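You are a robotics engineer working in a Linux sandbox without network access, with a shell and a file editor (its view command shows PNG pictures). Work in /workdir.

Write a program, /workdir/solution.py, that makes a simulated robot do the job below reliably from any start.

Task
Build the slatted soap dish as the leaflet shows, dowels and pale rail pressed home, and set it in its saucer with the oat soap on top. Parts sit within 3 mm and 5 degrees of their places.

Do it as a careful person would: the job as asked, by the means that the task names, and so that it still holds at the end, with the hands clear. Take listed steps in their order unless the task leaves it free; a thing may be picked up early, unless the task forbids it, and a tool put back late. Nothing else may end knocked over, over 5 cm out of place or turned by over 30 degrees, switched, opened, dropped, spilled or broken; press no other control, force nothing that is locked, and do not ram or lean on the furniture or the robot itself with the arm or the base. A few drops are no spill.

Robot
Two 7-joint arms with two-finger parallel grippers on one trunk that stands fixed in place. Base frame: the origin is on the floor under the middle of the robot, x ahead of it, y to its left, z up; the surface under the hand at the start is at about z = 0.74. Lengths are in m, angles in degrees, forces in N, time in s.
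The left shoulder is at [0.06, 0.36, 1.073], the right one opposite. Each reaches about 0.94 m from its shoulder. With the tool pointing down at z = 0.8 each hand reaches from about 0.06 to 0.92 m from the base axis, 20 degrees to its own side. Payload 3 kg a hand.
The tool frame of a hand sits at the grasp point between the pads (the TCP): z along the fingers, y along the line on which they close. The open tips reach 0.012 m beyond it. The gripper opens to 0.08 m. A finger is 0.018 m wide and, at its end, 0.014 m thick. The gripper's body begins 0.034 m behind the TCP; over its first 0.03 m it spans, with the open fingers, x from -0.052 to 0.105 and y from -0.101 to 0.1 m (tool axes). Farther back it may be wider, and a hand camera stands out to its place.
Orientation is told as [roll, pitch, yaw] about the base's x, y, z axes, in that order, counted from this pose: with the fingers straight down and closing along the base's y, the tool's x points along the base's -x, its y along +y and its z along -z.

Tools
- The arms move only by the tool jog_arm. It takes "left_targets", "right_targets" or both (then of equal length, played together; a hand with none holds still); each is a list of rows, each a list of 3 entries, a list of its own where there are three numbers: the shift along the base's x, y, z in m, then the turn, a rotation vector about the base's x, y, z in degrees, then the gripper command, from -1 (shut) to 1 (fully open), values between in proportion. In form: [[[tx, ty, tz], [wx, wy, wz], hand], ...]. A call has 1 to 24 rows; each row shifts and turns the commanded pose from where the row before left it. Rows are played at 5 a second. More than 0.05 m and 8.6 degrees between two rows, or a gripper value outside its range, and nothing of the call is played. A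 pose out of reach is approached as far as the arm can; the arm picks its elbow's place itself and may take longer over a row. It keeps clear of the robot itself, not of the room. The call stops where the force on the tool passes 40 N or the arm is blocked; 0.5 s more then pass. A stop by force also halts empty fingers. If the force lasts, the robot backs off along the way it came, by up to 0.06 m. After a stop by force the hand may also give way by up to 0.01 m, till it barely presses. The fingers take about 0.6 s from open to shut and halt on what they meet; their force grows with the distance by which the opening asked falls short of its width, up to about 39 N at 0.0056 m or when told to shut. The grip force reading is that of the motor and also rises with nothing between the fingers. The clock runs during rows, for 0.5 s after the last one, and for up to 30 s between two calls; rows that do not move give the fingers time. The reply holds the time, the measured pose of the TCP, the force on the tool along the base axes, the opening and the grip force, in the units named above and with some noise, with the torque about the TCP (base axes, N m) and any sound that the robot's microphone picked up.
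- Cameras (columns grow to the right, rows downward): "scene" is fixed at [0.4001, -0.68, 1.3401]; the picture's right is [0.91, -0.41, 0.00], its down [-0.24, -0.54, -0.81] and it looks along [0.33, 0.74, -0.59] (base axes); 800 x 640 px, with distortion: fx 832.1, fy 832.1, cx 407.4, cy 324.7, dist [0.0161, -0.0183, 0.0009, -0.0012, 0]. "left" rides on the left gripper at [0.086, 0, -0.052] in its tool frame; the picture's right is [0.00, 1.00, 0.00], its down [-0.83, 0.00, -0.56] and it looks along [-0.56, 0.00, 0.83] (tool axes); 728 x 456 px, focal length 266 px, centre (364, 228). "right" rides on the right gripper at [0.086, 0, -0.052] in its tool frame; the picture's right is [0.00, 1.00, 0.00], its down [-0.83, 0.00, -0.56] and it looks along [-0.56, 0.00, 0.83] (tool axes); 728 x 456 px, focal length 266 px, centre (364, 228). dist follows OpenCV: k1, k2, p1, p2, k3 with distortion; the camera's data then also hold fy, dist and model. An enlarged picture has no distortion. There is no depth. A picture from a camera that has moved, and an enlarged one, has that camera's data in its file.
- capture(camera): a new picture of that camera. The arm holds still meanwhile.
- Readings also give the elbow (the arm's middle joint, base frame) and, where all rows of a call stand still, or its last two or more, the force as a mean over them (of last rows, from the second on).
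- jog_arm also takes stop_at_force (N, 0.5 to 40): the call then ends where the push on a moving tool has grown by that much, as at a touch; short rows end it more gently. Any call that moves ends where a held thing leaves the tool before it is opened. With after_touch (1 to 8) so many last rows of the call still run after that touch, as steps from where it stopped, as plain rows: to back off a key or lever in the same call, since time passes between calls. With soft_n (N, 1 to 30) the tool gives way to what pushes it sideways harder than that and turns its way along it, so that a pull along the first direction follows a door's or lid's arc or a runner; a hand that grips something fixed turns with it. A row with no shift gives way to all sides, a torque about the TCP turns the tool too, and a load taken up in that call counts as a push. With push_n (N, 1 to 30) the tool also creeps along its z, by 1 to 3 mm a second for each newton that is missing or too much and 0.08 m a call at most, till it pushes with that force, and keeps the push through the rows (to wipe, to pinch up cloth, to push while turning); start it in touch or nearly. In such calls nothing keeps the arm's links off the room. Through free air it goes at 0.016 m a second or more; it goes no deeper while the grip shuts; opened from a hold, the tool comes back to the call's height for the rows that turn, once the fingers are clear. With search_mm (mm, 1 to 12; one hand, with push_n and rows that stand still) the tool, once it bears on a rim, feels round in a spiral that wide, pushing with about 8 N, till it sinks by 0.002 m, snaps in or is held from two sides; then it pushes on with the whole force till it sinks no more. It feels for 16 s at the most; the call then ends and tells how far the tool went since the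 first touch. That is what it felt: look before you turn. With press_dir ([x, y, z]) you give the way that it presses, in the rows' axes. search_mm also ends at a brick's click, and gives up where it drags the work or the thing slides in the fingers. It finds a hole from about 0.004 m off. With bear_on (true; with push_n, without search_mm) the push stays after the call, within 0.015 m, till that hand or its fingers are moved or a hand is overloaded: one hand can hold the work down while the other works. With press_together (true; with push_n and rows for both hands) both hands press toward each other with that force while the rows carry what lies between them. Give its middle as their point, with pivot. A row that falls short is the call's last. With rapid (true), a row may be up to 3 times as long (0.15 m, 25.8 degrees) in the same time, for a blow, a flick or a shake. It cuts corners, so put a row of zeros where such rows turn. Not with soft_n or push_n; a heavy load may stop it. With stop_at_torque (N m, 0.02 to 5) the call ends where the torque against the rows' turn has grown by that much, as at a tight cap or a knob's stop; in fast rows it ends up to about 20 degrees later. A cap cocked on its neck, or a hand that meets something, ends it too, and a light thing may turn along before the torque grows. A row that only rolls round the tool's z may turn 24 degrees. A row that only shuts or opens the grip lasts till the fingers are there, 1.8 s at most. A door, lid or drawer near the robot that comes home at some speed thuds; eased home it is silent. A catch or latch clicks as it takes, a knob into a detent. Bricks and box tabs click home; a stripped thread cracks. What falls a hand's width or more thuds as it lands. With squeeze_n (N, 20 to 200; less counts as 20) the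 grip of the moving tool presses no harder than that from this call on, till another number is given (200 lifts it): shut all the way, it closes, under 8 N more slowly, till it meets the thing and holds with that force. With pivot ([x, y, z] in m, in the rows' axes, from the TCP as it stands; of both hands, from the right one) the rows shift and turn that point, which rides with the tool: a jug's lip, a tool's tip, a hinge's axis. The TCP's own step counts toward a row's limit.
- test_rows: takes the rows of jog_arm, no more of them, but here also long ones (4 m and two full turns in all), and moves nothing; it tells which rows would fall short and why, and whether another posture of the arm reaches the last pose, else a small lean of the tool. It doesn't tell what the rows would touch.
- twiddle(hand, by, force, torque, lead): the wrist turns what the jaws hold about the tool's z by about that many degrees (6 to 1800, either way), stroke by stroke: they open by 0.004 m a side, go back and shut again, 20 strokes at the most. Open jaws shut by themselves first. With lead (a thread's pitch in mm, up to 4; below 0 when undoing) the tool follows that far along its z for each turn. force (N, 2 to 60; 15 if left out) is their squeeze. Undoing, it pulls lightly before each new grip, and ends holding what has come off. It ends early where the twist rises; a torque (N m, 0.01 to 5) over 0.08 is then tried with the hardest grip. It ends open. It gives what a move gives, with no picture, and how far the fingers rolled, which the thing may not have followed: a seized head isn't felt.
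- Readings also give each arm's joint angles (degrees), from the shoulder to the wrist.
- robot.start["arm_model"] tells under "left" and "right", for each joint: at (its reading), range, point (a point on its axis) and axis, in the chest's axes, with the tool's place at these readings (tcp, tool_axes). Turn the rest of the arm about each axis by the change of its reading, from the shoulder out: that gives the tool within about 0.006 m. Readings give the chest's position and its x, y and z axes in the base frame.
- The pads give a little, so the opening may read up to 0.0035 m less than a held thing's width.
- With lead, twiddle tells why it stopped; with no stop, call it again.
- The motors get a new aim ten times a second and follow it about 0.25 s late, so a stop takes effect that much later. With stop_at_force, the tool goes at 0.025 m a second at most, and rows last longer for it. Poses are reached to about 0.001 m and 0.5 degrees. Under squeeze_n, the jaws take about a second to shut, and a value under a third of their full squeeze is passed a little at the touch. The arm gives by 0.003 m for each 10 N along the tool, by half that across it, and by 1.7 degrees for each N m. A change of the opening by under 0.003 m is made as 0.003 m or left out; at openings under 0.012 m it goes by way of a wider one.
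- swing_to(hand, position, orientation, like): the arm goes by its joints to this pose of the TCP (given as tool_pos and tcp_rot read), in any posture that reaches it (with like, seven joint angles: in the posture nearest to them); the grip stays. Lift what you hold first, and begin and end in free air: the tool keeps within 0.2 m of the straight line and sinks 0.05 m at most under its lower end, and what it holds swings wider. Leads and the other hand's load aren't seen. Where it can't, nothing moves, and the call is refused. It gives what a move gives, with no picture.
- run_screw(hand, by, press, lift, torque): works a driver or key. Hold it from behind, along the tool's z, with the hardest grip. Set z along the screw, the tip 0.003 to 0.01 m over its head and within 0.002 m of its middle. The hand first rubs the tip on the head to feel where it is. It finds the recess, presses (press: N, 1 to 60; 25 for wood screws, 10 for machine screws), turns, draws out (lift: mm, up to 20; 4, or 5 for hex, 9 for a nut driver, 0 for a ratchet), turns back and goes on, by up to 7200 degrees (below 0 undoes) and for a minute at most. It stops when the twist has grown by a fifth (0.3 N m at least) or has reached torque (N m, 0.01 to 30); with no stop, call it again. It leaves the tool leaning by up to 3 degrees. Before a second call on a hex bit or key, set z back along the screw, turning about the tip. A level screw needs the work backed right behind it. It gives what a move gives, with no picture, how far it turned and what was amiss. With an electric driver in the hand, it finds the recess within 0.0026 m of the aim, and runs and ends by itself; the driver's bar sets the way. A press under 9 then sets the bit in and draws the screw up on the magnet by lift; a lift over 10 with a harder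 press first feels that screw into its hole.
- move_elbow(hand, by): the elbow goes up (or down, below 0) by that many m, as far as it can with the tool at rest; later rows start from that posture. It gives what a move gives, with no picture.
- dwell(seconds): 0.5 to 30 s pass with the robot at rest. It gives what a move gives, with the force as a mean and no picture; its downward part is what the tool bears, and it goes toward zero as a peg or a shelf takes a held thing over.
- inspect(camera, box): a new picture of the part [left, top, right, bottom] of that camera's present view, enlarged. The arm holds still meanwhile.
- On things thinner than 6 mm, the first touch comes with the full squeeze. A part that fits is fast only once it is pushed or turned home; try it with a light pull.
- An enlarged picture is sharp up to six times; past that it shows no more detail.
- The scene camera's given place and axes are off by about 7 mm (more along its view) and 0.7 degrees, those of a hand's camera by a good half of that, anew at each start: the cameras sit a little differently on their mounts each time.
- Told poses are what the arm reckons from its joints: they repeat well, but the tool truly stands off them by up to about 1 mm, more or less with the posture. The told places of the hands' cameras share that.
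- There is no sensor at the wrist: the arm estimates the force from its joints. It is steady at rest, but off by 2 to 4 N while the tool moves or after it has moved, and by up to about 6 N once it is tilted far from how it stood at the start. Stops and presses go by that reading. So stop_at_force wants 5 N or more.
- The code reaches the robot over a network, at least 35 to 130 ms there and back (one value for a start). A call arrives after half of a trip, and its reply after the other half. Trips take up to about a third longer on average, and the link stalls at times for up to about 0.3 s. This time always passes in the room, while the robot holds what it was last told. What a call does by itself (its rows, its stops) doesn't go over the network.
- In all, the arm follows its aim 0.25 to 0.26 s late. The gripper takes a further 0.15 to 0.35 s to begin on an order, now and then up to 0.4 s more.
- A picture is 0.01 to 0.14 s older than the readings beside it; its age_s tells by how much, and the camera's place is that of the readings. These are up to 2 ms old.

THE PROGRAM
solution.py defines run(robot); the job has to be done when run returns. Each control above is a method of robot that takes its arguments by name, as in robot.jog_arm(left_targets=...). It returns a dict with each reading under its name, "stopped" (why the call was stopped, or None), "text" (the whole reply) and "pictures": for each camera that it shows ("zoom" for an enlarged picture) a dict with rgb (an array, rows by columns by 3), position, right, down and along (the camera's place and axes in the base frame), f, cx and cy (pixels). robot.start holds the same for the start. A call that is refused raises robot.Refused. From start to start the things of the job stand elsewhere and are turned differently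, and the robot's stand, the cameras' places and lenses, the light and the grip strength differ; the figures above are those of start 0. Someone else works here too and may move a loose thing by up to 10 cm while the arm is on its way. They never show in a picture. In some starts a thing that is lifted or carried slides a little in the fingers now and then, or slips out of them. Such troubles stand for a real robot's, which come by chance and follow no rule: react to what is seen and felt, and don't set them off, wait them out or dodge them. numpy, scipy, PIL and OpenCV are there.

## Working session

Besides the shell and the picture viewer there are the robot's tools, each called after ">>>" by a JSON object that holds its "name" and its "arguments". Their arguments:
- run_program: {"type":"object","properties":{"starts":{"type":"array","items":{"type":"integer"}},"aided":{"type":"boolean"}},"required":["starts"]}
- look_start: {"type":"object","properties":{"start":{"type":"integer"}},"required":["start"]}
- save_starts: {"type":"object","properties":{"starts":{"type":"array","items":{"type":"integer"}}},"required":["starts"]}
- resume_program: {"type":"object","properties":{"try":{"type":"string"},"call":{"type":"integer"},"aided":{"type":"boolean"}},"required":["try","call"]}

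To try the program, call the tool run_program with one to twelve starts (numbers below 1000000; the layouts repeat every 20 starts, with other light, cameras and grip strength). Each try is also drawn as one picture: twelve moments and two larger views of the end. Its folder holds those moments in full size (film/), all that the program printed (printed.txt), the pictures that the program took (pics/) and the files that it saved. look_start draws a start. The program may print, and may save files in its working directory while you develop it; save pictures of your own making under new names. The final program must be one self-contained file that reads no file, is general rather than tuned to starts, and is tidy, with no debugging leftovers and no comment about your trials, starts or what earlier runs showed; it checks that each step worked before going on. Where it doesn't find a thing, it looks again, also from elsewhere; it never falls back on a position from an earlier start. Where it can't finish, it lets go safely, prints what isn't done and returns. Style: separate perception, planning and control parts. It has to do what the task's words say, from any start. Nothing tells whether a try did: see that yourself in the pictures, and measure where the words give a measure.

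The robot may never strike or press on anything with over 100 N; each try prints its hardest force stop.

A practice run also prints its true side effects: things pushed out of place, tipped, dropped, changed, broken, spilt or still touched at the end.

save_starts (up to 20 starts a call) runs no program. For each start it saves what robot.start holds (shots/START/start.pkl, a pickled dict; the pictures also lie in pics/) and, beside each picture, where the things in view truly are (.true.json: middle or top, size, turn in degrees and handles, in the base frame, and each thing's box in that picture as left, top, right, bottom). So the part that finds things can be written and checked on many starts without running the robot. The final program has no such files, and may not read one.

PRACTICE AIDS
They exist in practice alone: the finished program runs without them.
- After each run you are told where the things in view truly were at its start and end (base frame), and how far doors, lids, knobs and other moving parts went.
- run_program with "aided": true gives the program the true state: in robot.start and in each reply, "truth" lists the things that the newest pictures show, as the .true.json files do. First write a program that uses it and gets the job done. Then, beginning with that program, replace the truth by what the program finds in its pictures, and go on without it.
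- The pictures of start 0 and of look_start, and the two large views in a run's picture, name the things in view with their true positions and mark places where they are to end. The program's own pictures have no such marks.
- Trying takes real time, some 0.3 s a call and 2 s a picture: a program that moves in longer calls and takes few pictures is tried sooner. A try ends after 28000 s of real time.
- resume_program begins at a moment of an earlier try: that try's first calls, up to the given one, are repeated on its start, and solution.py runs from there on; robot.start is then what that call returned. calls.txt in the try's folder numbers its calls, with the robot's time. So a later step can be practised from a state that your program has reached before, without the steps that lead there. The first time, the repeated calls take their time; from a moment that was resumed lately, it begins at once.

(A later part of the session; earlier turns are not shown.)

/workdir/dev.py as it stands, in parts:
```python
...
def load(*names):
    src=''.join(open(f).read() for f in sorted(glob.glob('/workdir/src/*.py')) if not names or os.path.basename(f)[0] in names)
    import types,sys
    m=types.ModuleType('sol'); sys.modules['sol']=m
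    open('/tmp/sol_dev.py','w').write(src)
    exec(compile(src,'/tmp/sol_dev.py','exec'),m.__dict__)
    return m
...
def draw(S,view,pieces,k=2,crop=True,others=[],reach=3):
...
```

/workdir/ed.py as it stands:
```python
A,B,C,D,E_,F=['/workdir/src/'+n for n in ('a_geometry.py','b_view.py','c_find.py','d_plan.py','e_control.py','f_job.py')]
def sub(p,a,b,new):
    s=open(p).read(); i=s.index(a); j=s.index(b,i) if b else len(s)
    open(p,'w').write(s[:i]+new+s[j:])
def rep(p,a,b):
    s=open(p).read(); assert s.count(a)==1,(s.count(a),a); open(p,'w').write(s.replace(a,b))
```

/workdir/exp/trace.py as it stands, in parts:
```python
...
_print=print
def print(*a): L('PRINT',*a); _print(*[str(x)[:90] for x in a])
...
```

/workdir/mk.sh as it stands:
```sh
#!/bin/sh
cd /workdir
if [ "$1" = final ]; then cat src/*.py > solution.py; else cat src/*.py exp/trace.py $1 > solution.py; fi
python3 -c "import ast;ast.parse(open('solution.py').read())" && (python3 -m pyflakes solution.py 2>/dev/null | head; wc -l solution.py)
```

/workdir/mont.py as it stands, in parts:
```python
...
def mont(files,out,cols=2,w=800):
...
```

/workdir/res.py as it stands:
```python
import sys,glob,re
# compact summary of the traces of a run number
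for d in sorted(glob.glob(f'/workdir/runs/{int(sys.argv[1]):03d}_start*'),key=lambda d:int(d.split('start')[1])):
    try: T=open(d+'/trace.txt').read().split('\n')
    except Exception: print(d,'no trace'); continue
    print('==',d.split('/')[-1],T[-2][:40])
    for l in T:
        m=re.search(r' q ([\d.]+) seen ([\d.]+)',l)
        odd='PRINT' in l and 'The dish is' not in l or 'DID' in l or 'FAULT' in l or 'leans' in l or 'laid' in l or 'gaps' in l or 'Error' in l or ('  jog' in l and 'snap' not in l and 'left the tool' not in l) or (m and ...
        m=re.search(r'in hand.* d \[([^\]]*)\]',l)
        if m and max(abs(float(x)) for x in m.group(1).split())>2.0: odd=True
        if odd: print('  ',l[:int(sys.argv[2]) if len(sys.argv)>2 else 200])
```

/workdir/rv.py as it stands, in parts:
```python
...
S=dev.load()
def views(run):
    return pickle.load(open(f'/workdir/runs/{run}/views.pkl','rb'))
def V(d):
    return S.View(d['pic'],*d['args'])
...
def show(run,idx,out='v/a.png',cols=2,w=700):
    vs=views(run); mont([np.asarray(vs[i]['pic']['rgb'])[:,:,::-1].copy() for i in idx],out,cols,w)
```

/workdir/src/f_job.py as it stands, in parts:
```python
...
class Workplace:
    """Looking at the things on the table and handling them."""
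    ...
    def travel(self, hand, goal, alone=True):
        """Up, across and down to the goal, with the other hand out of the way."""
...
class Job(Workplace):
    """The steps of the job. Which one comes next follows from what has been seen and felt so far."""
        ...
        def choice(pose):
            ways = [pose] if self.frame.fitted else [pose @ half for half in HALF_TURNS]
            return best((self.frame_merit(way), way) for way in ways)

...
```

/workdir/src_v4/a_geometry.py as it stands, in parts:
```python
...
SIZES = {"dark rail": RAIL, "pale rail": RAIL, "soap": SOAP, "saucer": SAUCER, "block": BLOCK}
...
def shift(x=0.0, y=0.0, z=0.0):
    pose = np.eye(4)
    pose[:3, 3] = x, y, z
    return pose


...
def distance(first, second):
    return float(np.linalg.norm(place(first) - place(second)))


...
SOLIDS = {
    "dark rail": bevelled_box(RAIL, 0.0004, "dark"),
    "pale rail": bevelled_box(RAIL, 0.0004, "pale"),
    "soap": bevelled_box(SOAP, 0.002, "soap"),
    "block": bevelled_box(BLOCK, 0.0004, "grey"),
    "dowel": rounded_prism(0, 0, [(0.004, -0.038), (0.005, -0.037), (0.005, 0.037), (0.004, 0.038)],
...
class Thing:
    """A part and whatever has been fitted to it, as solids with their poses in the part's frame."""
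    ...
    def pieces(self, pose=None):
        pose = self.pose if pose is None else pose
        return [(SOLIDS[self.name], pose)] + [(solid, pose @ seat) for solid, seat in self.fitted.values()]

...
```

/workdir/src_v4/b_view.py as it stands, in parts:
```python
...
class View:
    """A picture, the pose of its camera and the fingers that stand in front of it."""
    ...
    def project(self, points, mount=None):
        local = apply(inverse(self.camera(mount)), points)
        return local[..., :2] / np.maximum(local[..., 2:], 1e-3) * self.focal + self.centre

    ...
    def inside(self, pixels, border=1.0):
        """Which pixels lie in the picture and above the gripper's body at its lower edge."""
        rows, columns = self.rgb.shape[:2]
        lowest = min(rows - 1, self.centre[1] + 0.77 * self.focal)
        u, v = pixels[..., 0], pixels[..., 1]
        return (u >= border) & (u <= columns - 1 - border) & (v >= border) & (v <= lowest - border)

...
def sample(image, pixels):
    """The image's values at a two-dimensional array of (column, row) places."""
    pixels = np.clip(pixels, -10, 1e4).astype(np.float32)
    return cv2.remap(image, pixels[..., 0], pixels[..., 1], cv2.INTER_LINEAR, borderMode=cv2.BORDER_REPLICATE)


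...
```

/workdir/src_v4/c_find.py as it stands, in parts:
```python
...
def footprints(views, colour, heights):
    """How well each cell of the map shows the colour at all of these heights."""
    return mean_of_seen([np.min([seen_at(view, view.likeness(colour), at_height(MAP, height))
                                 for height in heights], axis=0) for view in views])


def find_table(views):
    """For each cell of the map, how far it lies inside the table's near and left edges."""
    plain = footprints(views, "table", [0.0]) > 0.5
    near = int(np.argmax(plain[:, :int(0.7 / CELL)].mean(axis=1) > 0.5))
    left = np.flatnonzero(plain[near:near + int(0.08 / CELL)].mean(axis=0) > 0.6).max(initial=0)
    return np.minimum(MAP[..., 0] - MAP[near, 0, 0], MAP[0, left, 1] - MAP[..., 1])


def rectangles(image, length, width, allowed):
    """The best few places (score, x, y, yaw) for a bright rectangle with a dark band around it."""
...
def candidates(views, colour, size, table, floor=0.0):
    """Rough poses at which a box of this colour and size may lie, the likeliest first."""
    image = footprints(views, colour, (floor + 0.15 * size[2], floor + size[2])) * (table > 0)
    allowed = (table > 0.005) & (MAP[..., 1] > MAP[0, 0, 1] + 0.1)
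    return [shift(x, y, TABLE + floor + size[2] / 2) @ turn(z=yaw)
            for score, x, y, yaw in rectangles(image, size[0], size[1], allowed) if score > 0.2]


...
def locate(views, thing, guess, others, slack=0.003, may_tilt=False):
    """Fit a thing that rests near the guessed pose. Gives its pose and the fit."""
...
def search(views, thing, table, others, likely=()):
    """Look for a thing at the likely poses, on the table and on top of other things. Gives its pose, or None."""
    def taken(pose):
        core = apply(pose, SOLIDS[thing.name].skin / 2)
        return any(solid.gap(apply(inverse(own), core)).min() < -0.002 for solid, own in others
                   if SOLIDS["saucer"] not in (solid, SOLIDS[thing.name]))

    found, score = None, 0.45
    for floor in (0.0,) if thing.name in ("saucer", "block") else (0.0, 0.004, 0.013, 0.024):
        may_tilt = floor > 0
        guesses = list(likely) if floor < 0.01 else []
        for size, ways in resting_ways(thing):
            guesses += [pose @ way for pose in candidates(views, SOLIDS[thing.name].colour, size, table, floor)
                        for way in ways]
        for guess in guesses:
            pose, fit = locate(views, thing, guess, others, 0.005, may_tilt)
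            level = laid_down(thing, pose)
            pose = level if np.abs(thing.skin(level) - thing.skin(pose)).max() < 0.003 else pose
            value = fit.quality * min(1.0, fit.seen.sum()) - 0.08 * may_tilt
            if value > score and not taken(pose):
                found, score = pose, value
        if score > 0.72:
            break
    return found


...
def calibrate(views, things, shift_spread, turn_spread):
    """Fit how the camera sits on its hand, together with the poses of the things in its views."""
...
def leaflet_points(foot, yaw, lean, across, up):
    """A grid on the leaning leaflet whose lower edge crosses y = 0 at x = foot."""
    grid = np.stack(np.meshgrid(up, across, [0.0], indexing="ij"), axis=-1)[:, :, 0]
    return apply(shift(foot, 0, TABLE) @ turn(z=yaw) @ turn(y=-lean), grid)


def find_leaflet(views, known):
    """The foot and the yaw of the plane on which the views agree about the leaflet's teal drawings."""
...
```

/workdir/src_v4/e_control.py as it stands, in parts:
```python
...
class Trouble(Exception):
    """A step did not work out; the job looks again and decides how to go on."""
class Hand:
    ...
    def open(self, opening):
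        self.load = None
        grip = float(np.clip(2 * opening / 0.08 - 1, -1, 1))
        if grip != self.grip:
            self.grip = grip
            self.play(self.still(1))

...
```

```bash
cd /workdir && wc -l src/*.py | tail -1 && grep -n "def lower_by_feel" -A11 src/f_job.py && rm -rf src_v4 && cp -r src src_v4 && cat > exp/fault3.py <<'EOF'

# ---- fault injection: force the job to give up while a hand holds something
import random
MOST_TRIES=2
_KIND=[None]
_bring=Workplace.bring; _put=Workplace.put_away
def _fbring(j,h,target,*a,**k):
    if _KIND[0] is None:
        r=random.Random(str(h.robot.start['pictures']['left']['position']))
        _KIND[0]=(r.choice(['dowel','pale rail']), r.random()<0.6); _print('FAULT',_KIND[0])
    if h.load.name==_KIND[0][0] and target is j.frame:
        j.travel(h, shift(z=0.06)@h.aim); raise Trouble('forced')
    return _bring(j,h,target,*a,**k)
def _fput(j,h,*a,**k):
    if _KIND[0] and _KIND[0][1]: raise Trouble('forced: no room')
    return _put(j,h,*a,**k)
Job.bring=_fbring; Job.put_away=_fput
EOF
./mk.sh exp/fault3.py
```

```text
 1744 total
246:    def lower_by_feel(self, hand):
247-        """The last resort for a load: go down over the open table until it touches, and let go."""
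248-        resting = laid_down(hand.load, FINGERS_DOWN @ hand.held)
249-        spot = next(free_spots(self.scene, hand.load, resting, (0.5, 0.0)), shift(0.5) @ resting)
250-        tool = spot @ inverse(hand.held)
251-        self.travel(hand, shift(z=0.06) @ tool)
252-        hand.play(hand.rows([tool], 0.05), stop_at_force=6)
253-        hand.rest()
254-        self.let_go(hand)
255-
256-    def move_aside(self, thing, suits, near=None):
257-        """Carry a thing to the nearest free spot that suits what is to come."""
1820 solution.py
```

>>> {"name": "run_program", "arguments": {"starts": [48,49,50,51], "aided": true}}

```text
start 48: the program ran to its end; ended at 186 s after 88 calls; force stops 0; side effects: none; picture: runs/029_start48/film.png
truly, at the start (base frame, m): drip saucer middle [0.572, 0.009, 0.746], turned -81.0 degrees; dark rail middle [0.428, -0.285, 0.747], turned 126.0 degrees; oat soap middle [0.627, -0.218, 0.753], turned -68.0 degrees; slat dowel middle [0.5, 0.24, 0.783], turned 92.0 degrees; slat dowel middle [0.502, 0.2, 0.783], turned 92.0 degrees; slat dowel middle [0.54, 0.241, 0.783], turned 92.0 degrees; slat dowel middle [0.542, 0.201, 0.783], turned 92.0 degrees; slat dowel middle [0.58, 0.243, 0.783], turned 92.0 degrees; slat dowel middle [0.582, 0.203, 0.783], turned 92.0 degrees; pale rail middle [0.457, 0.077, 0.747], turned -83.0 degrees; dowel block middle [0.541, 0.221, 0.752], turned -88.0 degrees; honey lip balm middle [0.555, -0.382, 0.776], turned -100.0 degrees; leaflet middle [0.802, -0.034, 0.873], turned -89.0 degrees; honey lip balm middle [0.505, -0.382, 0.776], turned -25.0 degrees; rose lip balm middle [0.455, -0.382, 0.776], turned -125.0 degrees; rose lip balm middle [0.555, -0.428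, 0.776], turned -50.0 degrees
truly, at the end (base frame, m): drip saucer middle [0.572, 0.009, 0.746], turned -81.0 degrees; dark rail middle [0.459, -0.061, 0.747], turned 126.0 degrees; oat soap middle [0.627, -0.218, 0.753], turned -68.0 degrees; slat dowel middle [0.5, 0.24, 0.783], turned 92.0 degrees; slat dowel middle [0.4, 0.02, 0.778], turned 138.0 degrees; slat dowel middle [0.54, 0.241, 0.783], turned 92.0 degrees; slat dowel middle [0.542, 0.201, 0.783], turned 92.0 degrees; slat dowel middle [0.58, 0.243, 0.783], turned 92.0 degrees; slat dowel middle [0.582, 0.203, 0.783], turned 92.0 degrees; pale rail middle [0.457, 0.077, 0.747], turned -83.0 degrees; mint lip balm middle [0.455, -0.428, 0.776], turned -75.0 degrees; rose lip balm middle [0.455, -0.382, 0.776], turned -125.0 degrees; mint lip balm middle [0.505, -0.428, 0.776], turned -150.0 degrees; honey lip balm middle [0.505, -0.382, 0.776], turned -25.0 degrees; rose lip balm middle [0.555, -0.428, 0.776], turned -50.0 degrees; display stand middle [0.525, -0.59, 0.766], turned -90.0 degrees
FAULT ('dowel', True)
fit dowel 1: forced
withdraw: forced: no room
withdraw: forced: no room
Not done: pressing the dowels into the dark rail, pressing the pale rail onto the dowels,

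start 49: the program ran to its end; ended at 446 s after 275 calls; force stops 0; side effects: none; picture: runs/029_start49/film.png
truly, at the start (base frame, m): drip saucer middle [0.567, -0.049, 0.746], turned -97.0 degrees; dark rail middle [0.401, 0.155, 0.747], turned 98.0 degrees; oat soap middle [0.356, -0.097, 0.753], turned 116.0 degrees; slat dowel middle [0.489, 0.249, 0.783], turned 86.0 degrees; slat dowel middle [0.486, 0.209, 0.783], turned 86.0 degrees; slat dowel middle [0.529, 0.246, 0.783], turned 86.0 degrees; slat dowel middle [0.526, 0.206, 0.783], turned 86.0 degrees; slat dowel middle [0.569, 0.244, 0.783], turned 86.0 degrees; slat dowel middle [0.566, 0.204, 0.783], turned 86.0 degrees; pale rail middle [0.527, -0.223, 0.747], turned 108.0 degrees; dowel block middle [0.528, 0.226, 0.752], turned -94.0 degrees; leaflet middle [0.792, -0.031, 0.873], turned -101.0 degrees; honey lip balm middle [0.555, -0.382, 0.776], turned -100.0 degrees; honey lip balm middle [0.505, -0.382, 0.776], turned -25.0 degrees; rose lip balm middle [0.455, -0.382, 0.776], turned -125.0 degrees; rose lip balm middle [0.555, -0.428, 0.776], turned -50.0 degrees
truly, at the end (base frame, m): drip saucer middle [0.567, -0.049, 0.746], turned -97.0 degrees; dark rail middle [0.402, 0.153, 0.747], turned 98.0 degrees; oat soap middle [0.356, -0.097, 0.753], turned 116.0 degrees; slat dowel middle [0.407, 0.124, 0.784], turned 48.0 degrees; slat dowel middle [0.409, 0.104, 0.784], turned 50.0 degrees; slat dowel middle [0.401, 0.162, 0.784], turned 48.0 degrees; slat dowel middle [0.404, 0.143, 0.784], turned 48.0 degrees; slat dowel middle [0.396, 0.201, 0.784], turned 80.0 degrees; slat dowel middle [0.398, 0.182, 0.784], turned 80.0 degrees; pale rail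 middle [0.461, 0.02, 0.747], turned 60.0 degrees; mint lip balm middle [0.455, -0.428, 0.776], turned -75.0 degrees; rose lip balm middle [0.455, -0.382, 0.776], turned -125.0 degrees; mint lip balm middle [0.505, -0.428, 0.776], turned -150.0 degrees; honey lip balm middle [0.505, -0.382, 0.776], turned -25.0 degrees; rose lip balm middle [0.555, -0.428, 0.776], turned -50.0 degrees; display stand middle [0.525, -0.59, 0.766], turned -90.0 degrees
find the parts: the block is not to be seen
FAULT ('pale rail', False)
fit the pale rail: forced
Not done: pressing the pale rail onto the dowels, setting the dish in its saucer, laying t

start 50: the program ran to its end; ended at 169 s after 71 calls; force stops 0; side effects: none; picture: runs/029_start50/film.png
truly, at the start (base frame, m): drip saucer middle [0.648, -0.227, 0.746], turned 9.0 degrees; dark rail middle [0.508, -0.015, 0.747], turned 35.0 degrees; oat soap middle [0.462, -0.199, 0.753], turned 160.0 degrees; slat dowel middle [0.536, 0.175, 0.783], turned 84.0 degrees; slat dowel middle [0.531, 0.135, 0.783], turned 84.0 degrees; slat dowel middle [0.575, 0.171, 0.783], turned 84.0 degrees; slat dowel middle [0.571, 0.131, 0.783], turned 84.0 degrees; slat dowel middle [0.615, 0.167, 0.783], turned 84.0 degrees; slat dowel middle [0.611, 0.127, 0.783], turned 84.0 degrees; pale rail middle [0.678, -0.059, 0.747], turned 1.0 degrees; honey lip balm middle [0.605, -0.382, 0.776], turned -25.0 degrees; rose lip balm middle [0.555, -0.382, 0.776], turned -125.0 degrees; honey lip balm middle [0.655, -0.382, 0.776], turned -100.0 degrees; mint lip balm middle [0.605, -0.428, 0.776], turned -150.0 degrees; mint lip balm middle [0.555, -0.428, 0.776], turned -75.0 degrees; rose lip balm middle [0.655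, -0.428, 0.776], turned -50.0 degrees
truly, at the end (base frame, m): drip saucer middle [0.648, -0.227, 0.746], turned 9.0 degrees; dark rail middle [0.508, -0.015, 0.747], turned 35.0 degrees; oat soap middle [0.462, -0.199, 0.753], turned 160.0 degrees; slat dowel middle [0.536, 0.175, 0.783], turned 84.0 degrees; slat dowel middle [0.48, 0.021, 0.778], turned -146.0 degrees; slat dowel middle [0.575, 0.171, 0.783], turned 84.0 degrees; slat dowel middle [0.571, 0.131, 0.783], turned 84.0 degrees; slat dowel middle [0.615, 0.167, 0.783], turned 84.0 degrees; slat dowel middle [0.611, 0.127, 0.783], turned 84.0 degrees; pale rail middle [0.678, -0.059, 0.747], turned 1.0 degrees; mint lip balm middle [0.555, -0.428, 0.776], turned -75.0 degrees; rose lip balm middle [0.555, -0.382, 0.776], turned -125.0 degrees; mint lip balm middle [0.605, -0.428, 0.776], turned -150.0 degrees; honey lip balm middle [0.605, -0.382, 0.776], turned -25.0 degrees; pouring block middle [0.605, -0.405, 0.75], turned -90.0 degrees; display stand middle [0.625, -0.59, 0.766], turned -90.0 degrees
FAULT ('dowel', True)
fit dowel 1: forced
withdraw: forced: no room
withdraw: forced: no room
Not done: pressing the dowels into the dark rail, pressing the pale rail onto the dowels,

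start 51: the program ran to its end; ended at 170 s after 81 calls; force stops 0; side effects: none; picture: runs/029_start51/film.png
truly, at the start (base frame, m): drip saucer middle [0.719, 0.14, 0.746], turned 177.0 degrees; dark rail middle [0.54, 0.172, 0.747], turned -104.0 degrees; oat soap middle [0.747, -0.139, 0.753], turned 66.0 degrees; slat dowel middle [0.657, 0.319, 0.783], turned 73.0 degrees; slat dowel middle [0.646, 0.28, 0.783], turned 73.0 degrees; slat dowel middle [0.696, 0.307, 0.783], turned 73.0 degrees; slat dowel middle [0.684, 0.269, 0.783], turned 73.0 degrees; slat dowel middle [0.734, 0.296, 0.783], turned 73.0 degrees; slat dowel middle [0.722, 0.257, 0.783], turned 73.0 degrees; pale rail middle [0.636, -0.079, 0.747], turned -140.0 degrees; rose lip balm middle [0.605, -0.282, 0.776], turned -125.0 degrees; dowel block middle [0.69, 0.288, 0.752], turned -107.0 degrees; honey lip balm middle [0.655, -0.282, 0.776], turned -25.0 degrees; mint lip balm middle [0.605, -0.328, 0.776], turned -75.0 degrees; honey lip balm middle [0.705, -0.282, 0.776], turned -100.0 degrees; pouring block middle [0.655, -0.305, 0.75], turned -90.0 degrees
truly, at the end (base frame, m): drip saucer middle [0.719, 0.14, 0.746], turned 177.0 degrees; dark rail middle [0.54, 0.172, 0.747], turned -104.0 degrees; oat soap middle [0.747, -0.139, 0.753], turned 66.0 degrees; slat dowel middle [0.657, 0.318, 0.783], turned 74.0 degrees; slat dowel middle [0.646, 0.279, 0.783], turned 70.0 degrees; slat dowel middle [0.695, 0.307, 0.783], turned 74.0 degrees; slat dowel middle [0.684, 0.269, 0.783], turned 74.0 degrees; slat dowel middle [0.734, 0.296, 0.783], turned 74.0 degrees; slat dowel middle [0.722, 0.257, 0.783], turned 74.0 degrees; pale rail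 middle [0.636, -0.079, 0.747], turned -140.0 degrees; mint lip balm middle [0.605, -0.328, 0.776], turned -75.0 degrees; cap board middle [0.595, -0.665, 0.746], turned -90.0 degrees; rose lip balm middle [0.605, -0.282, 0.776], turned -125.0 degrees; display stand middle [0.675, -0.49, 0.766], turned -90.0 degrees; mint lip balm middle [0.655, -0.328, 0.776], turned -150.0 degrees
FAULT ('dowel', False)
fit dowel 1: forced
Not done: pressing the dowels into the dark rail, pressing the pale rail onto the dowels,
```

```bash
cd /workdir && head -30 runs/029_start49/trace.txt | cut -c1-200; cat rv.py; cat mont.py; ls runs/029_start49/pics | head -20
```

```text
[5 10s]   elbow left [ 16.  -4.  30. 124.   2.  59.  45.] -> [ 16.  -4.  30. 124.   2.  59.  45.] [-0.0001 -0.0001 -0.0001] 1.0
[20 40s]   elbow right [ 22.  -8. -21. 132.  -4.  55. -87.] -> [ 22.  -8. -21. 132.  -4.  55. -87.] [-0.0001 -0.0001  0.0001] 1.0
[23 45s]   calibrate [ 0.58 -0.77  0.28 -0.08 -0.2  -0.15] [1.   0.99 0.99 0.84 0.79]
[23 45s]   calibrate [ 1.96 -1.73  8.12 -0.32 -0.56 -0.17] [0.99 0.99 0.99 0.67 0.43]
[23 45s]   search dark rail (array([0.4001, 0.155 , 0.7475]), -82, array([0., 0., 1.]))
[23 45s]   search pale rail (array([ 0.5264, -0.223 ,  0.7475]), -72, array([0., 0., 1.]))
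[23 45s]   search soap (array([ 0.3552, -0.0965,  0.753 ]), -64, array([0., 0., 1.]))
[23 45s]   search saucer (array([ 0.5667, -0.049 ,  0.7465]), 83, array([0., 0., 1.]))
[23 45s]   search block None
[23 45s] PRINT find the parts: the block is not to be seen
[27 65s]   elbow left [  1. -12.  40. 131.   9.  59.  36.] -> [  1. -12.  40. 131.   9.  59.  36.] [0.     0.0002 0.    ] 0.9
[38 89s]   elbow right [ 11. -15.  26. 136.   8.  59.  32.] -> [ 11. -15.  26. 136.   8.  59.  32.] [ 0.0001 -0.0001  0.    ] 0.9
[45 101s]   calibrate [ 0.65 -0.79 -0.02 -0.09 -0.21 -0.12] [1.   0.99 0.98 0.86 0.8 ]
[45 101s]   calibrate [ 1.76 -1.81  8.23 -0.3  -0.52 -0.21] [0.99 1.   0.99 0.66 0.72]
[45 101s]   search dark rail (array([0.4   , 0.155 , 0.7475]), -81, array([0., 0., 1.]))
[45 101s]   search pale rail (array([ 0.5263, -0.2231,  0.7475]), -72, array([0., 0., 1.]))
[45 101s]   search soap (array([ 0.3552, -0.0966,  0.753 ]), -64, array([0., 0., 1.]))
[45 101s]   search saucer (array([ 0.5665, -0.049 ,  0.7465]), 83, array([0., 0., 1.]))
[45 101s]   search block (array([0.5268, 0.2268, 0.752 ]), -4, array([0., 0., 1.]))
[51 122s]   calibrate [ 1.94 -1.94  8.46 -0.33 -0.55 -0.23] [0.99]
[51 122s]   elbow right [ 40.   9. -23. 140.   6.  32.  45.] -> [ 40.   9. -23. 140.   6.  32.  45.] [0.     0.0001 0.    ] 1.0
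[60 145s]   calibrate [ 0.38 -0.79  0.56 -0.1  -0.19 -0.1 ] [0.99]
[63 154s]   locate dowel v 22 [0.4855 0.2086 0.783 ] -45.0 d [ 0.1 -1.   0. ] q 1.0 seen 0.67
[66 159s]   take left dowel [0.4856 0.208  0.8067] yaw -45 op 0.0101 37.7
[70 164s]   in hand dowel v 23 [ 0.2 -0.6 23.4] d [-0.3 -1.  -0.3  0.   0.3  0. ] q 1.0 seen 0.83
[70 164s]   locate dark rail v 23 [0.3997 0.154  0.7475] -81.5 d [-0.3 -1.  -0. ] q 1.0 seen 0.5
[72 166s]   in hand dowel v 24 [ 0.4 -0.5 23.6] d [ 0.2  0.1  0.2  0.  -0.1  0. ] q 1.0 seen 0.83
[72 166s]   locate dark rail v 24 [0.3996 0.1537 0.7475] -81.4 d [-0.1 -0.3  0.1] q 0.92 seen 0.53
[85 180s]   jog left [0.4078 0.1049 0.8076] op 0.0101 F [-2.0, 0.7, 19.8]  ['heard: snap']
[87 182s]   press 9.7:0(-0.3,-0.6) 8.1:3(-0.1,-0.7) 7.2:5(-0.1,-0.4) 5.6:9(0.2,-0.6) 5.1:11(0.1,-0.6) 4.6:16(0.3,-0.5) 3.9:19(0.3,-0.8) 2.0:20(0.5,-0.5) -0.0:20(0.3,-0.4)S -0.0:24(0.6,-0.5) -0.0:26(0.
import pickle,sys,numpy as np,cv2,dev
from mont import mont
S=dev.load()
def views(run):
    return pickle.load(open(f'/workdir/runs/{run}/views.pkl','rb'))
def V(d):
    return S.View(d['pic'],*d['args'])
def tr(d,*names):
    for t in d['truth'] or []:
        if any(n in t['name'] for n in names): print('   ',t['name'],t.get('middle'),{k:v for k,v in t.items() if k not in('name','middle','boxes','box','size')})
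def show(run,idx,out='v/a.png',cols=2,w=700):
    vs=views(run); mont([np.asarray(vs[i]['pic']['rgb'])[:,:,::-1].copy() for i in idx],out,cols,w)
import sys,cv2,numpy as np
def mont(files,out,cols=2,w=800):
    ims=[]
    for f in files:
        im=cv2.imread(f) if isinstance(f,str) else f
        s=w/im.shape[1]; im=cv2.resize(im,None,fx=s,fy=s,interpolation=cv2.INTER_AREA if s<1 else cv2.INTER_CUBIC)
        if isinstance(f,str): cv2.putText(im,f.split('/')[-1][:-4],(5,18),0,0.55,(0,255,255),1)
        ims.append(im)
    h=max(i.shape[0] for i in ims)
    ims=[np.pad(i,((0,h-i.shape[0]),(0,w-i.shape[1]),(0,0))) for i in ims]
    while len(ims)%cols: ims.append(np.zeros_like(ims[0]))
    cv2.imwrite(out,np.vstack([np.hstack(ims[k:k+cols]) for k in range(0,len(ims),cols)]))
if __name__=='__main__':
    mont(sys.argv[4:],sys.argv[1],int(sys.argv[2]),int(sys.argv[3]))
000_left.json
000_left.png
000_right.json
000_right.png
000_scene.json
000_scene.png
006_left.json
006_left.png
010_left.json
010_left.png
013_left.json
013_left.png
015_left.json
015_left.png
021_right.json
021_right.png
023_right.json
023_right.png
026_right.json
026_right.png
```

```bash
cd /workdir && ./mk.sh && cat dev.py | head -40 && cat > t.py <<'EOF'
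from rv import *
show('029_start49',range(8),'v/a.png',3,600)
EOF
python3 t.py
```

```text
1803 solution.py
import glob,pickle,numpy as np,cv2,os
_ns={}
def load(*names):
    src=''.join(open(f).read() for f in sorted(glob.glob('/workdir/src/*.py')) if not names or os.path.basename(f)[0] in names)
    import types,sys
    m=types.ModuleType('sol'); sys.modules['sol']=m
    open('/tmp/sol_dev.py','w').write(src)
    exec(compile(src,'/tmp/sol_dev.py','exec'),m.__dict__)
    return m
def tool_of(S,st,h):
    T=S.shift(*st[h+'_tool_pos']); T[:3,:3]=S.Rotation.from_euler('xyz',st[h+'_tcp_rot'],degrees=True).as_matrix(); return T@S.FINGERS_DOWN
def draw(S,view,pieces,k=2,crop=True,others=[],reach=3):
    im=cv2.resize(np.clip(view.rgb*150/view.white,0,255).astype(np.uint8)[:,:,::-1],None,fx=k,fy=k,interpolation=cv2.INTER_CUBIC)
    allp=[]
    for i,(s,p) in enumerate(pieces):
        pts,n=S.outline(view,s,p)
        if not len(pts): continue
        W=S.apply(p,pts); px=view.project(W); allp.append(px)
        if s.colour is None:
            for q in px: cv2.circle(im,tuple(int(v) for v in (q+.5)*k),1,(255,0,255),-1)
            continue
        free=S.in_sight(view,W,s.colour,pieces[:i]+pieces[i+1:]+others)
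        off,clear=S.find_edges(view,px,n,reach,s.colour)
        for q,f,o,c,nn in zip(px,free,off,clear,n):
            if not f: continue
            cv2.circle(im,tuple(int(v) for v in (q+.5)*k),1,(0,255,0) if c else (0,0,255),-1)
            if c and abs(o)>0.8: cv2.circle(im,tuple(int(v) for v in (q+o*nn+.5)*k),1,(255,255,0),-1)
    if crop and allp:
        a=np.vstack(allp); l,t=np.maximum((a.min(0)-15)*k,0).astype(int); r,b=((a.max(0)+15)*k).astype(int); im=im[t:b,l:r]
    return im
np.set_printoptions(precision=4,suppress=True,linewidth=160)
```

View /workdir/v/a.png

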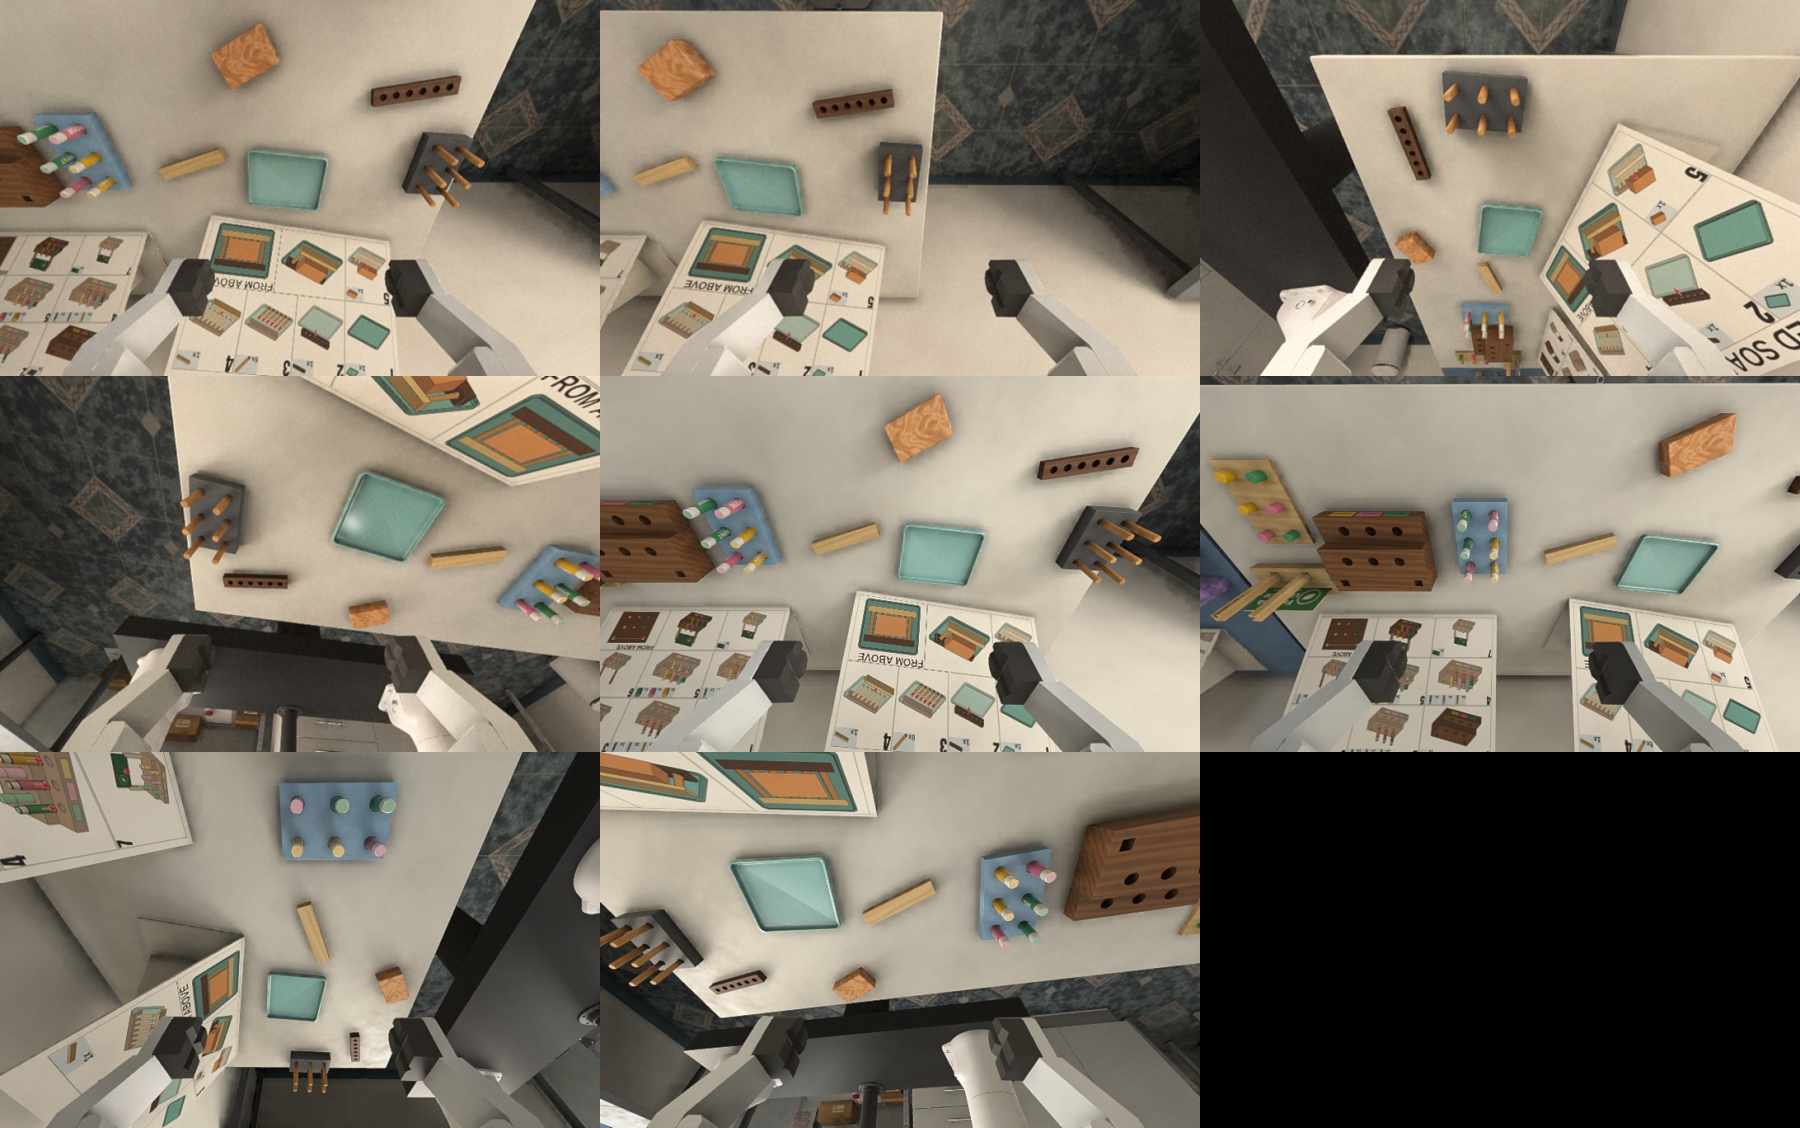

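```bash
cd /workdir && cat > t.py <<'EOF'
from rv import *
import glob,sys
for d in ['029_start49','026_start29','026_start28','027_start31','027_start34','029_start51','029_start48','027_start32','026_start23']:
    vs=views(d); ev=[V(v) for v in vs[:8]]
    table=S.find_table(ev)
    things=[S.Thing(n,S.candidates(ev,S.SOLIDS[n].colour,s,table)[0]) for n,s in S.SIZES.items()]
    for k in (0,4): S.calibrate(ev[k:k+4],things,0.006,0.4)
    out=[]
    for t in things:
        c=S.candidates(ev,S.SOLIDS[t.name].colour,S.SIZES[t.name],table)
        out.append((t.name[:5],[round(S.locate(ev,t,g,[],0.005)[1].quality,2) for g in c]))
    img=S.footprints(ev,'grey',(0.15*0.024,0.024))*(table>0)
    print(d,out,[round(r[0],2) for r in S.rectangles(img,0.116,0.076,table>0.005)])
    if d=='029_start49':
        print(c, things[-1].pose)
        p,f=S.locate(ev,things[-1],c[0],[],0.005); print(p,f)
        mont([dev.draw(S,v,things[-1].pieces(p),3) for v in ev if v.inside(v.project(p[:3,3]))],'v/a.png',4,400)
EOF
python3 t.py; python3 - <<'EOF'
import cv2
im=cv2.imread('/workdir/start0/pics/000_scene.png'); print(im.shape)
EOF
ls v | head -50
```

```text
029_start49 [('dark ', [0.99, 0.24, 0.35]), ('pale ', [0.99, 0.39, 0.35]), ('soap', [0.98, 0.17, 0.18]), ('sauce', [0.76, 0.2, 0.33]), ('block', [0.44])] [0.5, 0.19, 0.18]
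[array([[ 0.9994,  0.0349,  0.    ,  0.528 ],
       [-0.0349,  0.9994,  0.    ,  0.212 ],
       [ 0.    ,  0.    ,  1.    ,  0.752 ],
       [ 0.    ,  0.    ,  0.    ,  1.    ]])] [[ 0.9994  0.0349  0.      0.528 ]
 [-0.0349  0.9994  0.      0.22  ]
 [ 0.      0.      1.      0.752 ]
 [ 0.      0.      0.      1.    ]]
[[ 0.998   0.0629  0.      0.5264]
 [-0.0629  0.998   0.      0.2186]
 [ 0.      0.      1.      0.752 ]
 [ 0.      0.      0.      1.    ]] Fit(values=array([-0.0016,  0.0066, -1.6066]), support=array([0.4423]), seen=array([7.3]))
026_start29 [('dark ', [0.87, 0.23, 0.35]), ('pale ', [0.79, 0.27, 0.28]), ('soap', [0.83, 0.2, 0.17]), ('sauce', [0.72, 0.35, 0.19]), ('block', [0.64, 0.04, 0.2])] [0.58, 0.22, 0.22]
026_start28 [('dark ', [0.98, 0.15, 0.41]), ('pale ', [0.99, 0.39, 0.19]), ('soap', [0.96, 0.25, 0.18]), ('sauce', [0.84, 0.17, 0.2]), ('block', [0.82, 0.23, 0.24])] [0.58, 0.22, 0.21]
027_start31 [('dark ', [0.99, 0.38, 0.39]), ('pale ', [0.99, 0.37, 0.39]), ('soap', [0.99, 0.35, 0.38]), ('sauce', [0.9, 0.21, 0.21]), ('block', [0.81, 0.25])] [0.65, 0.26, 0.18]
027_start34 [('dark ', [1.0, 0.34, 0.38]), ('pale ', [0.95, 0.35, 0.3]), ('soap', [0.99, 0.31, 0.31]), ('sauce', [0.88, 0.37, 0.24]), ('block', [0.79, 0.24])] [0.62, 0.25, 0.19]
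029_start51 [('dark ', [1.0, 0.28, 0.4]), ('pale ', [0.97, 0.34, 0.35]), ('soap', [0.95, 0.23, 0.31]), ('sauce', [0.89, 0.34, 0.23]), ('block', [0.78, 0.24])] [0.62, 0.23, 0.16]
029_start48 [('dark ', [0.92, 0.25, 0.34]), ('pale ', [0.99, 0.18, 0.39]), ('soap', [0.96, 0.25, 0.2]), ('sauce', [0.81, 0.19, 0.21]), ('block', [0.74])] [0.51, 0.18, 0.18]
027_start32 [('dark ', [0.99, 0.38, 0.32]), ('pale ', [0.97, 0.38, 0.37]), ('soap', [1.0, 0.3, 0.28]), ('sauce', [0.89, 0.4, 0.21]), ('block', [0.82, 0.24])] [0.62, 0.24, 0.17]
026_start23 [('dark ', [0.99, 0.35, 0.37]), ('pale ', [0.99, 0.37, 0.34]), ('soap', [0.99, 0.28, 0.24]), ('sauce', [0.91, 0.29, 0.25]), ('block', [0.75, 0.25])] [0.62, 0.21, 0.19]
(640, 800, 3)
a.png
b.png
sc.png
sc0.png
sc1.png
sc2.png
sc3.png
sc4.png
```

View /workdir/v/a.png

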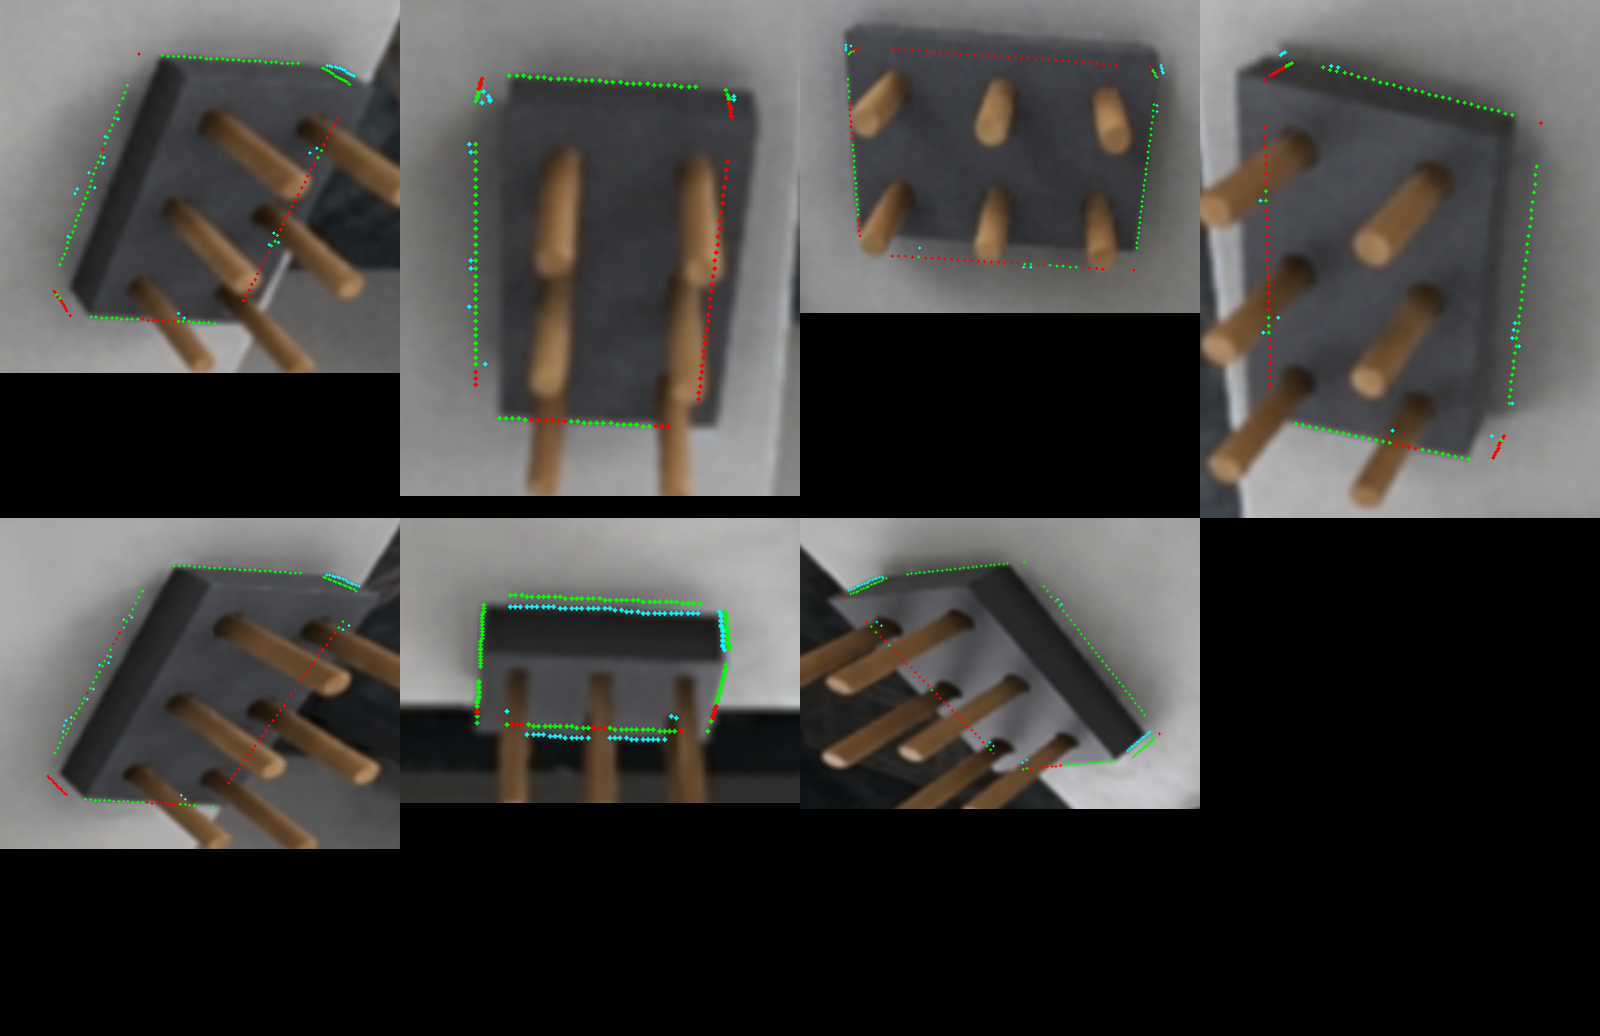

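```bash
cd /workdir && cat > t.py <<'EOF'
from rv import *
import glob,sys,os
from multiprocessing import Pool
def one(d):
    try: vs=views(d)
    except Exception: return None
    if len(vs)<8 or np.abs(vs[0]['args'][0][2,3]-1.06)>0.01: return None
    ev=[S.View(v['pic'],v['args'][0],v['args'][1],np.zeros(6),v['args'][3]) for v in vs[:8]]
    table=S.find_table(ev)
    things=[S.Thing(n,S.candidates(ev,S.SOLIDS[n].colour,s,table)[0]) for n,s in S.SIZES.items()]
    for k in (0,4): S.calibrate(ev[k:k+4],things,0.006,0.4)
    out=[]
    for t in things:
        c=S.candidates(ev,S.SOLIDS[t.name].colour,S.SIZES[t.name],table)[0]
        r=[S.locate(ev,t,c,[],s) for s in (0.005,0.01)]
        ref=max(r,key=lambda x:x[1].quality)[0]
        out.append((t.name,S.distance(c,ref)*1e3,r[0][1].quality,r[1][1].quality,S.distance(r[0][0],r[1][0])*1e3))
    return d,out
ds=[os.path.basename(d) for d in sorted(glob.glob('runs/02[1-9]_start*'))]
seen={}
for d in ds: seen[d.split('start')[1]]=d
with Pool(2) as p: R=[r for r in p.map(one,list(seen.values())) if r]
pickle.dump(R,open('v/surv.pkl','wb'))
print(len(R))
for i,n in enumerate(S.SIZES):
    a=np.array([r[1][i][1:] for r in R])
    print(n,'guess err max/90%',a[:,0].max().round(1),np.percentile(a[:,0],90).round(1),'q5 min',np.sort(a[:,1])[:3].round(2),'q10 min',np.sort(a[:,2])[:3].round(2),'diff max',np.sort(a[:,3])[-3:].round(1))
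for d,o in R:
    for x in o:
        if x[4]>1 or min(x[2:4])<0.65: print(d,x[0],np.round(x[1:],2))
EOF
OMP_NUM_THREADS=1 timeout 560 python3 t.py
```

```text
48
dark rail guess err max/90% 2.1 1.4 q5 min [0.78 0.8  0.85] q10 min [0.78 0.8  0.85] diff max [0. 0. 0.]
pale rail guess err max/90% 2.3 1.5 q5 min [0.69 0.79 0.79] q10 min [0.69 0.79 0.79] diff max [0. 0. 0.]
soap guess err max/90% 3.2 2.0 q5 min [0.68 0.81 0.81] q10 min [0.68 0.81 0.82] diff max [0. 0. 0.]
saucer guess err max/90% 1.7 1.3 q5 min [0.58 0.66 0.72] q10 min [0.57 0.66 0.72] diff max [0. 0. 0.]
block guess err max/90% 14.8 5.3 q5 min [0.44 0.55 0.62] q10 min [0.58 0.61 0.62] diff max [0.1 0.1 8.2]
026_start29 block [2.92 0.64 0.64 0.  ]
027_start38 block [3.84 0.62 0.61 0.03]
028_start40 block [2.63 0.62 0.62 0.09]
028_start42 block [1.81 0.62 0.62 0.01]
028_start44 saucer [0.5  0.58 0.57 0.02]
028_start44 block [8.85 0.55 0.58 0.14]
029_start49 block [14.77  0.44  0.78  8.17]
```

```bash
cd /workdir && cat > t1.py <<'EOF'
from rv import *
# the leaflet, rectified from the survey views of one run
vs=views('027_start36'); ev=[V(v) for v in vs[:8]]
foot,yaw,lean=S.find_leaflet(ev,[])
P=S.leaflet_points(foot,yaw,lean,np.arange(0.25,-0.35,-0.0005),np.arange(0.36,0.0,-0.0005))
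ims=[]
for i in (0,2,4,6):
    v=ev[i]; px=v.project(P); im=S.sample(v.rgb,px)*v.inside(px)[...,None]
    ims.append(np.clip(im,0,255).astype(np.uint8)[:,:,::-1].copy())
mont(ims,'v/b.png',2,900)
EOF
python3 t1.py; ls pics | head; ls runs/001*/pics | head -20
```

```text
ls: cannot access 'runs/001*/pics': No such file or directory
```

```bash
cd /workdir && cat > t.py <<'EOF'
from ed import *
rep(C,'''    found, score = None, 0.45
''','''    found, score = None, 0.45
    slack = 0.01 if thing.name == "block" else 0.005     # the block's shadow is as grey as the block
''')
rep(C,'pose, fit = locate(views, thing, guess, others, 0.005, may_tilt)','pose, fit = locate(views, thing, guess, others, slack, may_tilt)')
EOF
python3 t.py; grep -E "calibrate" runs/028_start44/trace.txt | cut -c1-150; grep -h "calibrate" runs/02[6-9]_start*/trace.txt | awk '{print}' | python3 -c "
import sys,re,numpy as np
A=[];Q=[]
for l in sys.stdin:
    m=re.findall(r'\[([^\]]*)\]',l); a=np.array(m[1].split(),float); q=np.array(m[2].split(),float)
    if len(q)==1: A.append(a);Q.append(q[0])
A=np.array(A);print(len(A),A.std(0).round(2),np.abs(A).max(0),np.sort(Q)[:6])"; python3 res.py 28 150 | grep -A14 start44 | cut -c1-160
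```

```text
[22 42s]   calibrate [ 1.13 -4.83  7.89 -0.09  0.25 -0.33] [0.99 0.99 0.97 0.87 0.76]
[22 42s]   calibrate [-2.28 -3.4   1.15  0.04  0.48  0.11] [0.99 0.96 0.99 0.8  0.75]
[28 65s]   calibrate [-2.29 -3.31  0.84 -0.    0.49  0.12] [0.95]
[36 88s]   calibrate [ 0.93 -4.31  7.89 -0.09  0.27 -0.32] [0.96]
64 [2.34 2.35 5.31 0.22 0.24 0.27] [ 5.41  8.47 17.42  0.54  0.66  0.66] [0.87 0.88 0.9  0.91 0.92 0.94]
== 028_start44 [368 602s] cpu 65.23398240399999
   [224 336s]   leans [-0.2 -0.  -0.4 -0.1  0.1 -0.4] [ 0.3  0.   0.4  0.1 -0.   0.1] [0.9 1.  1.  1.  1.  1. ]
   [261 388s]   gaps [-0.1 -0.2] 0.94
   [271 409s]   jog left [0.4797 0.1318 0.9495] op 0.0365 F [1.4, -0.5, -0.2]  ['heard: thud']
   [273 412s] FAULT 1 5 [0.4797 0.1317 0.9495]
   [273 412s] PRINT lay the dish in the saucer: the dark rail slipped out of the left hand
   [285 434s]   DID look_again []
   [308 514s]   DID hand_over []
   [329 549s]   laid [0.0002 0.252 ] [0.1742 9.4166]
   [364 593s]   laid [0.0004 0.3435] [0.0005 0.2213]
== 028_start45 [396 698s] cpu 122.47631912
   [223 350s]   leans [ 0.   0.  -0.7  0.   0.1 -0.1] [-0.2 -0.1 -0.2 -0.2 -0.5  0.1] [1. 1. 1. 1. 1. 1.]
   [257 409s]   gaps [0.1 0.1] 0.99
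   [266 425s] FAULT 0 0 [0.4138 0.0113 0.895 ]
   [266 425s] PRINT lay the dish in the saucer: the dark rail slipped out of the left hand
```

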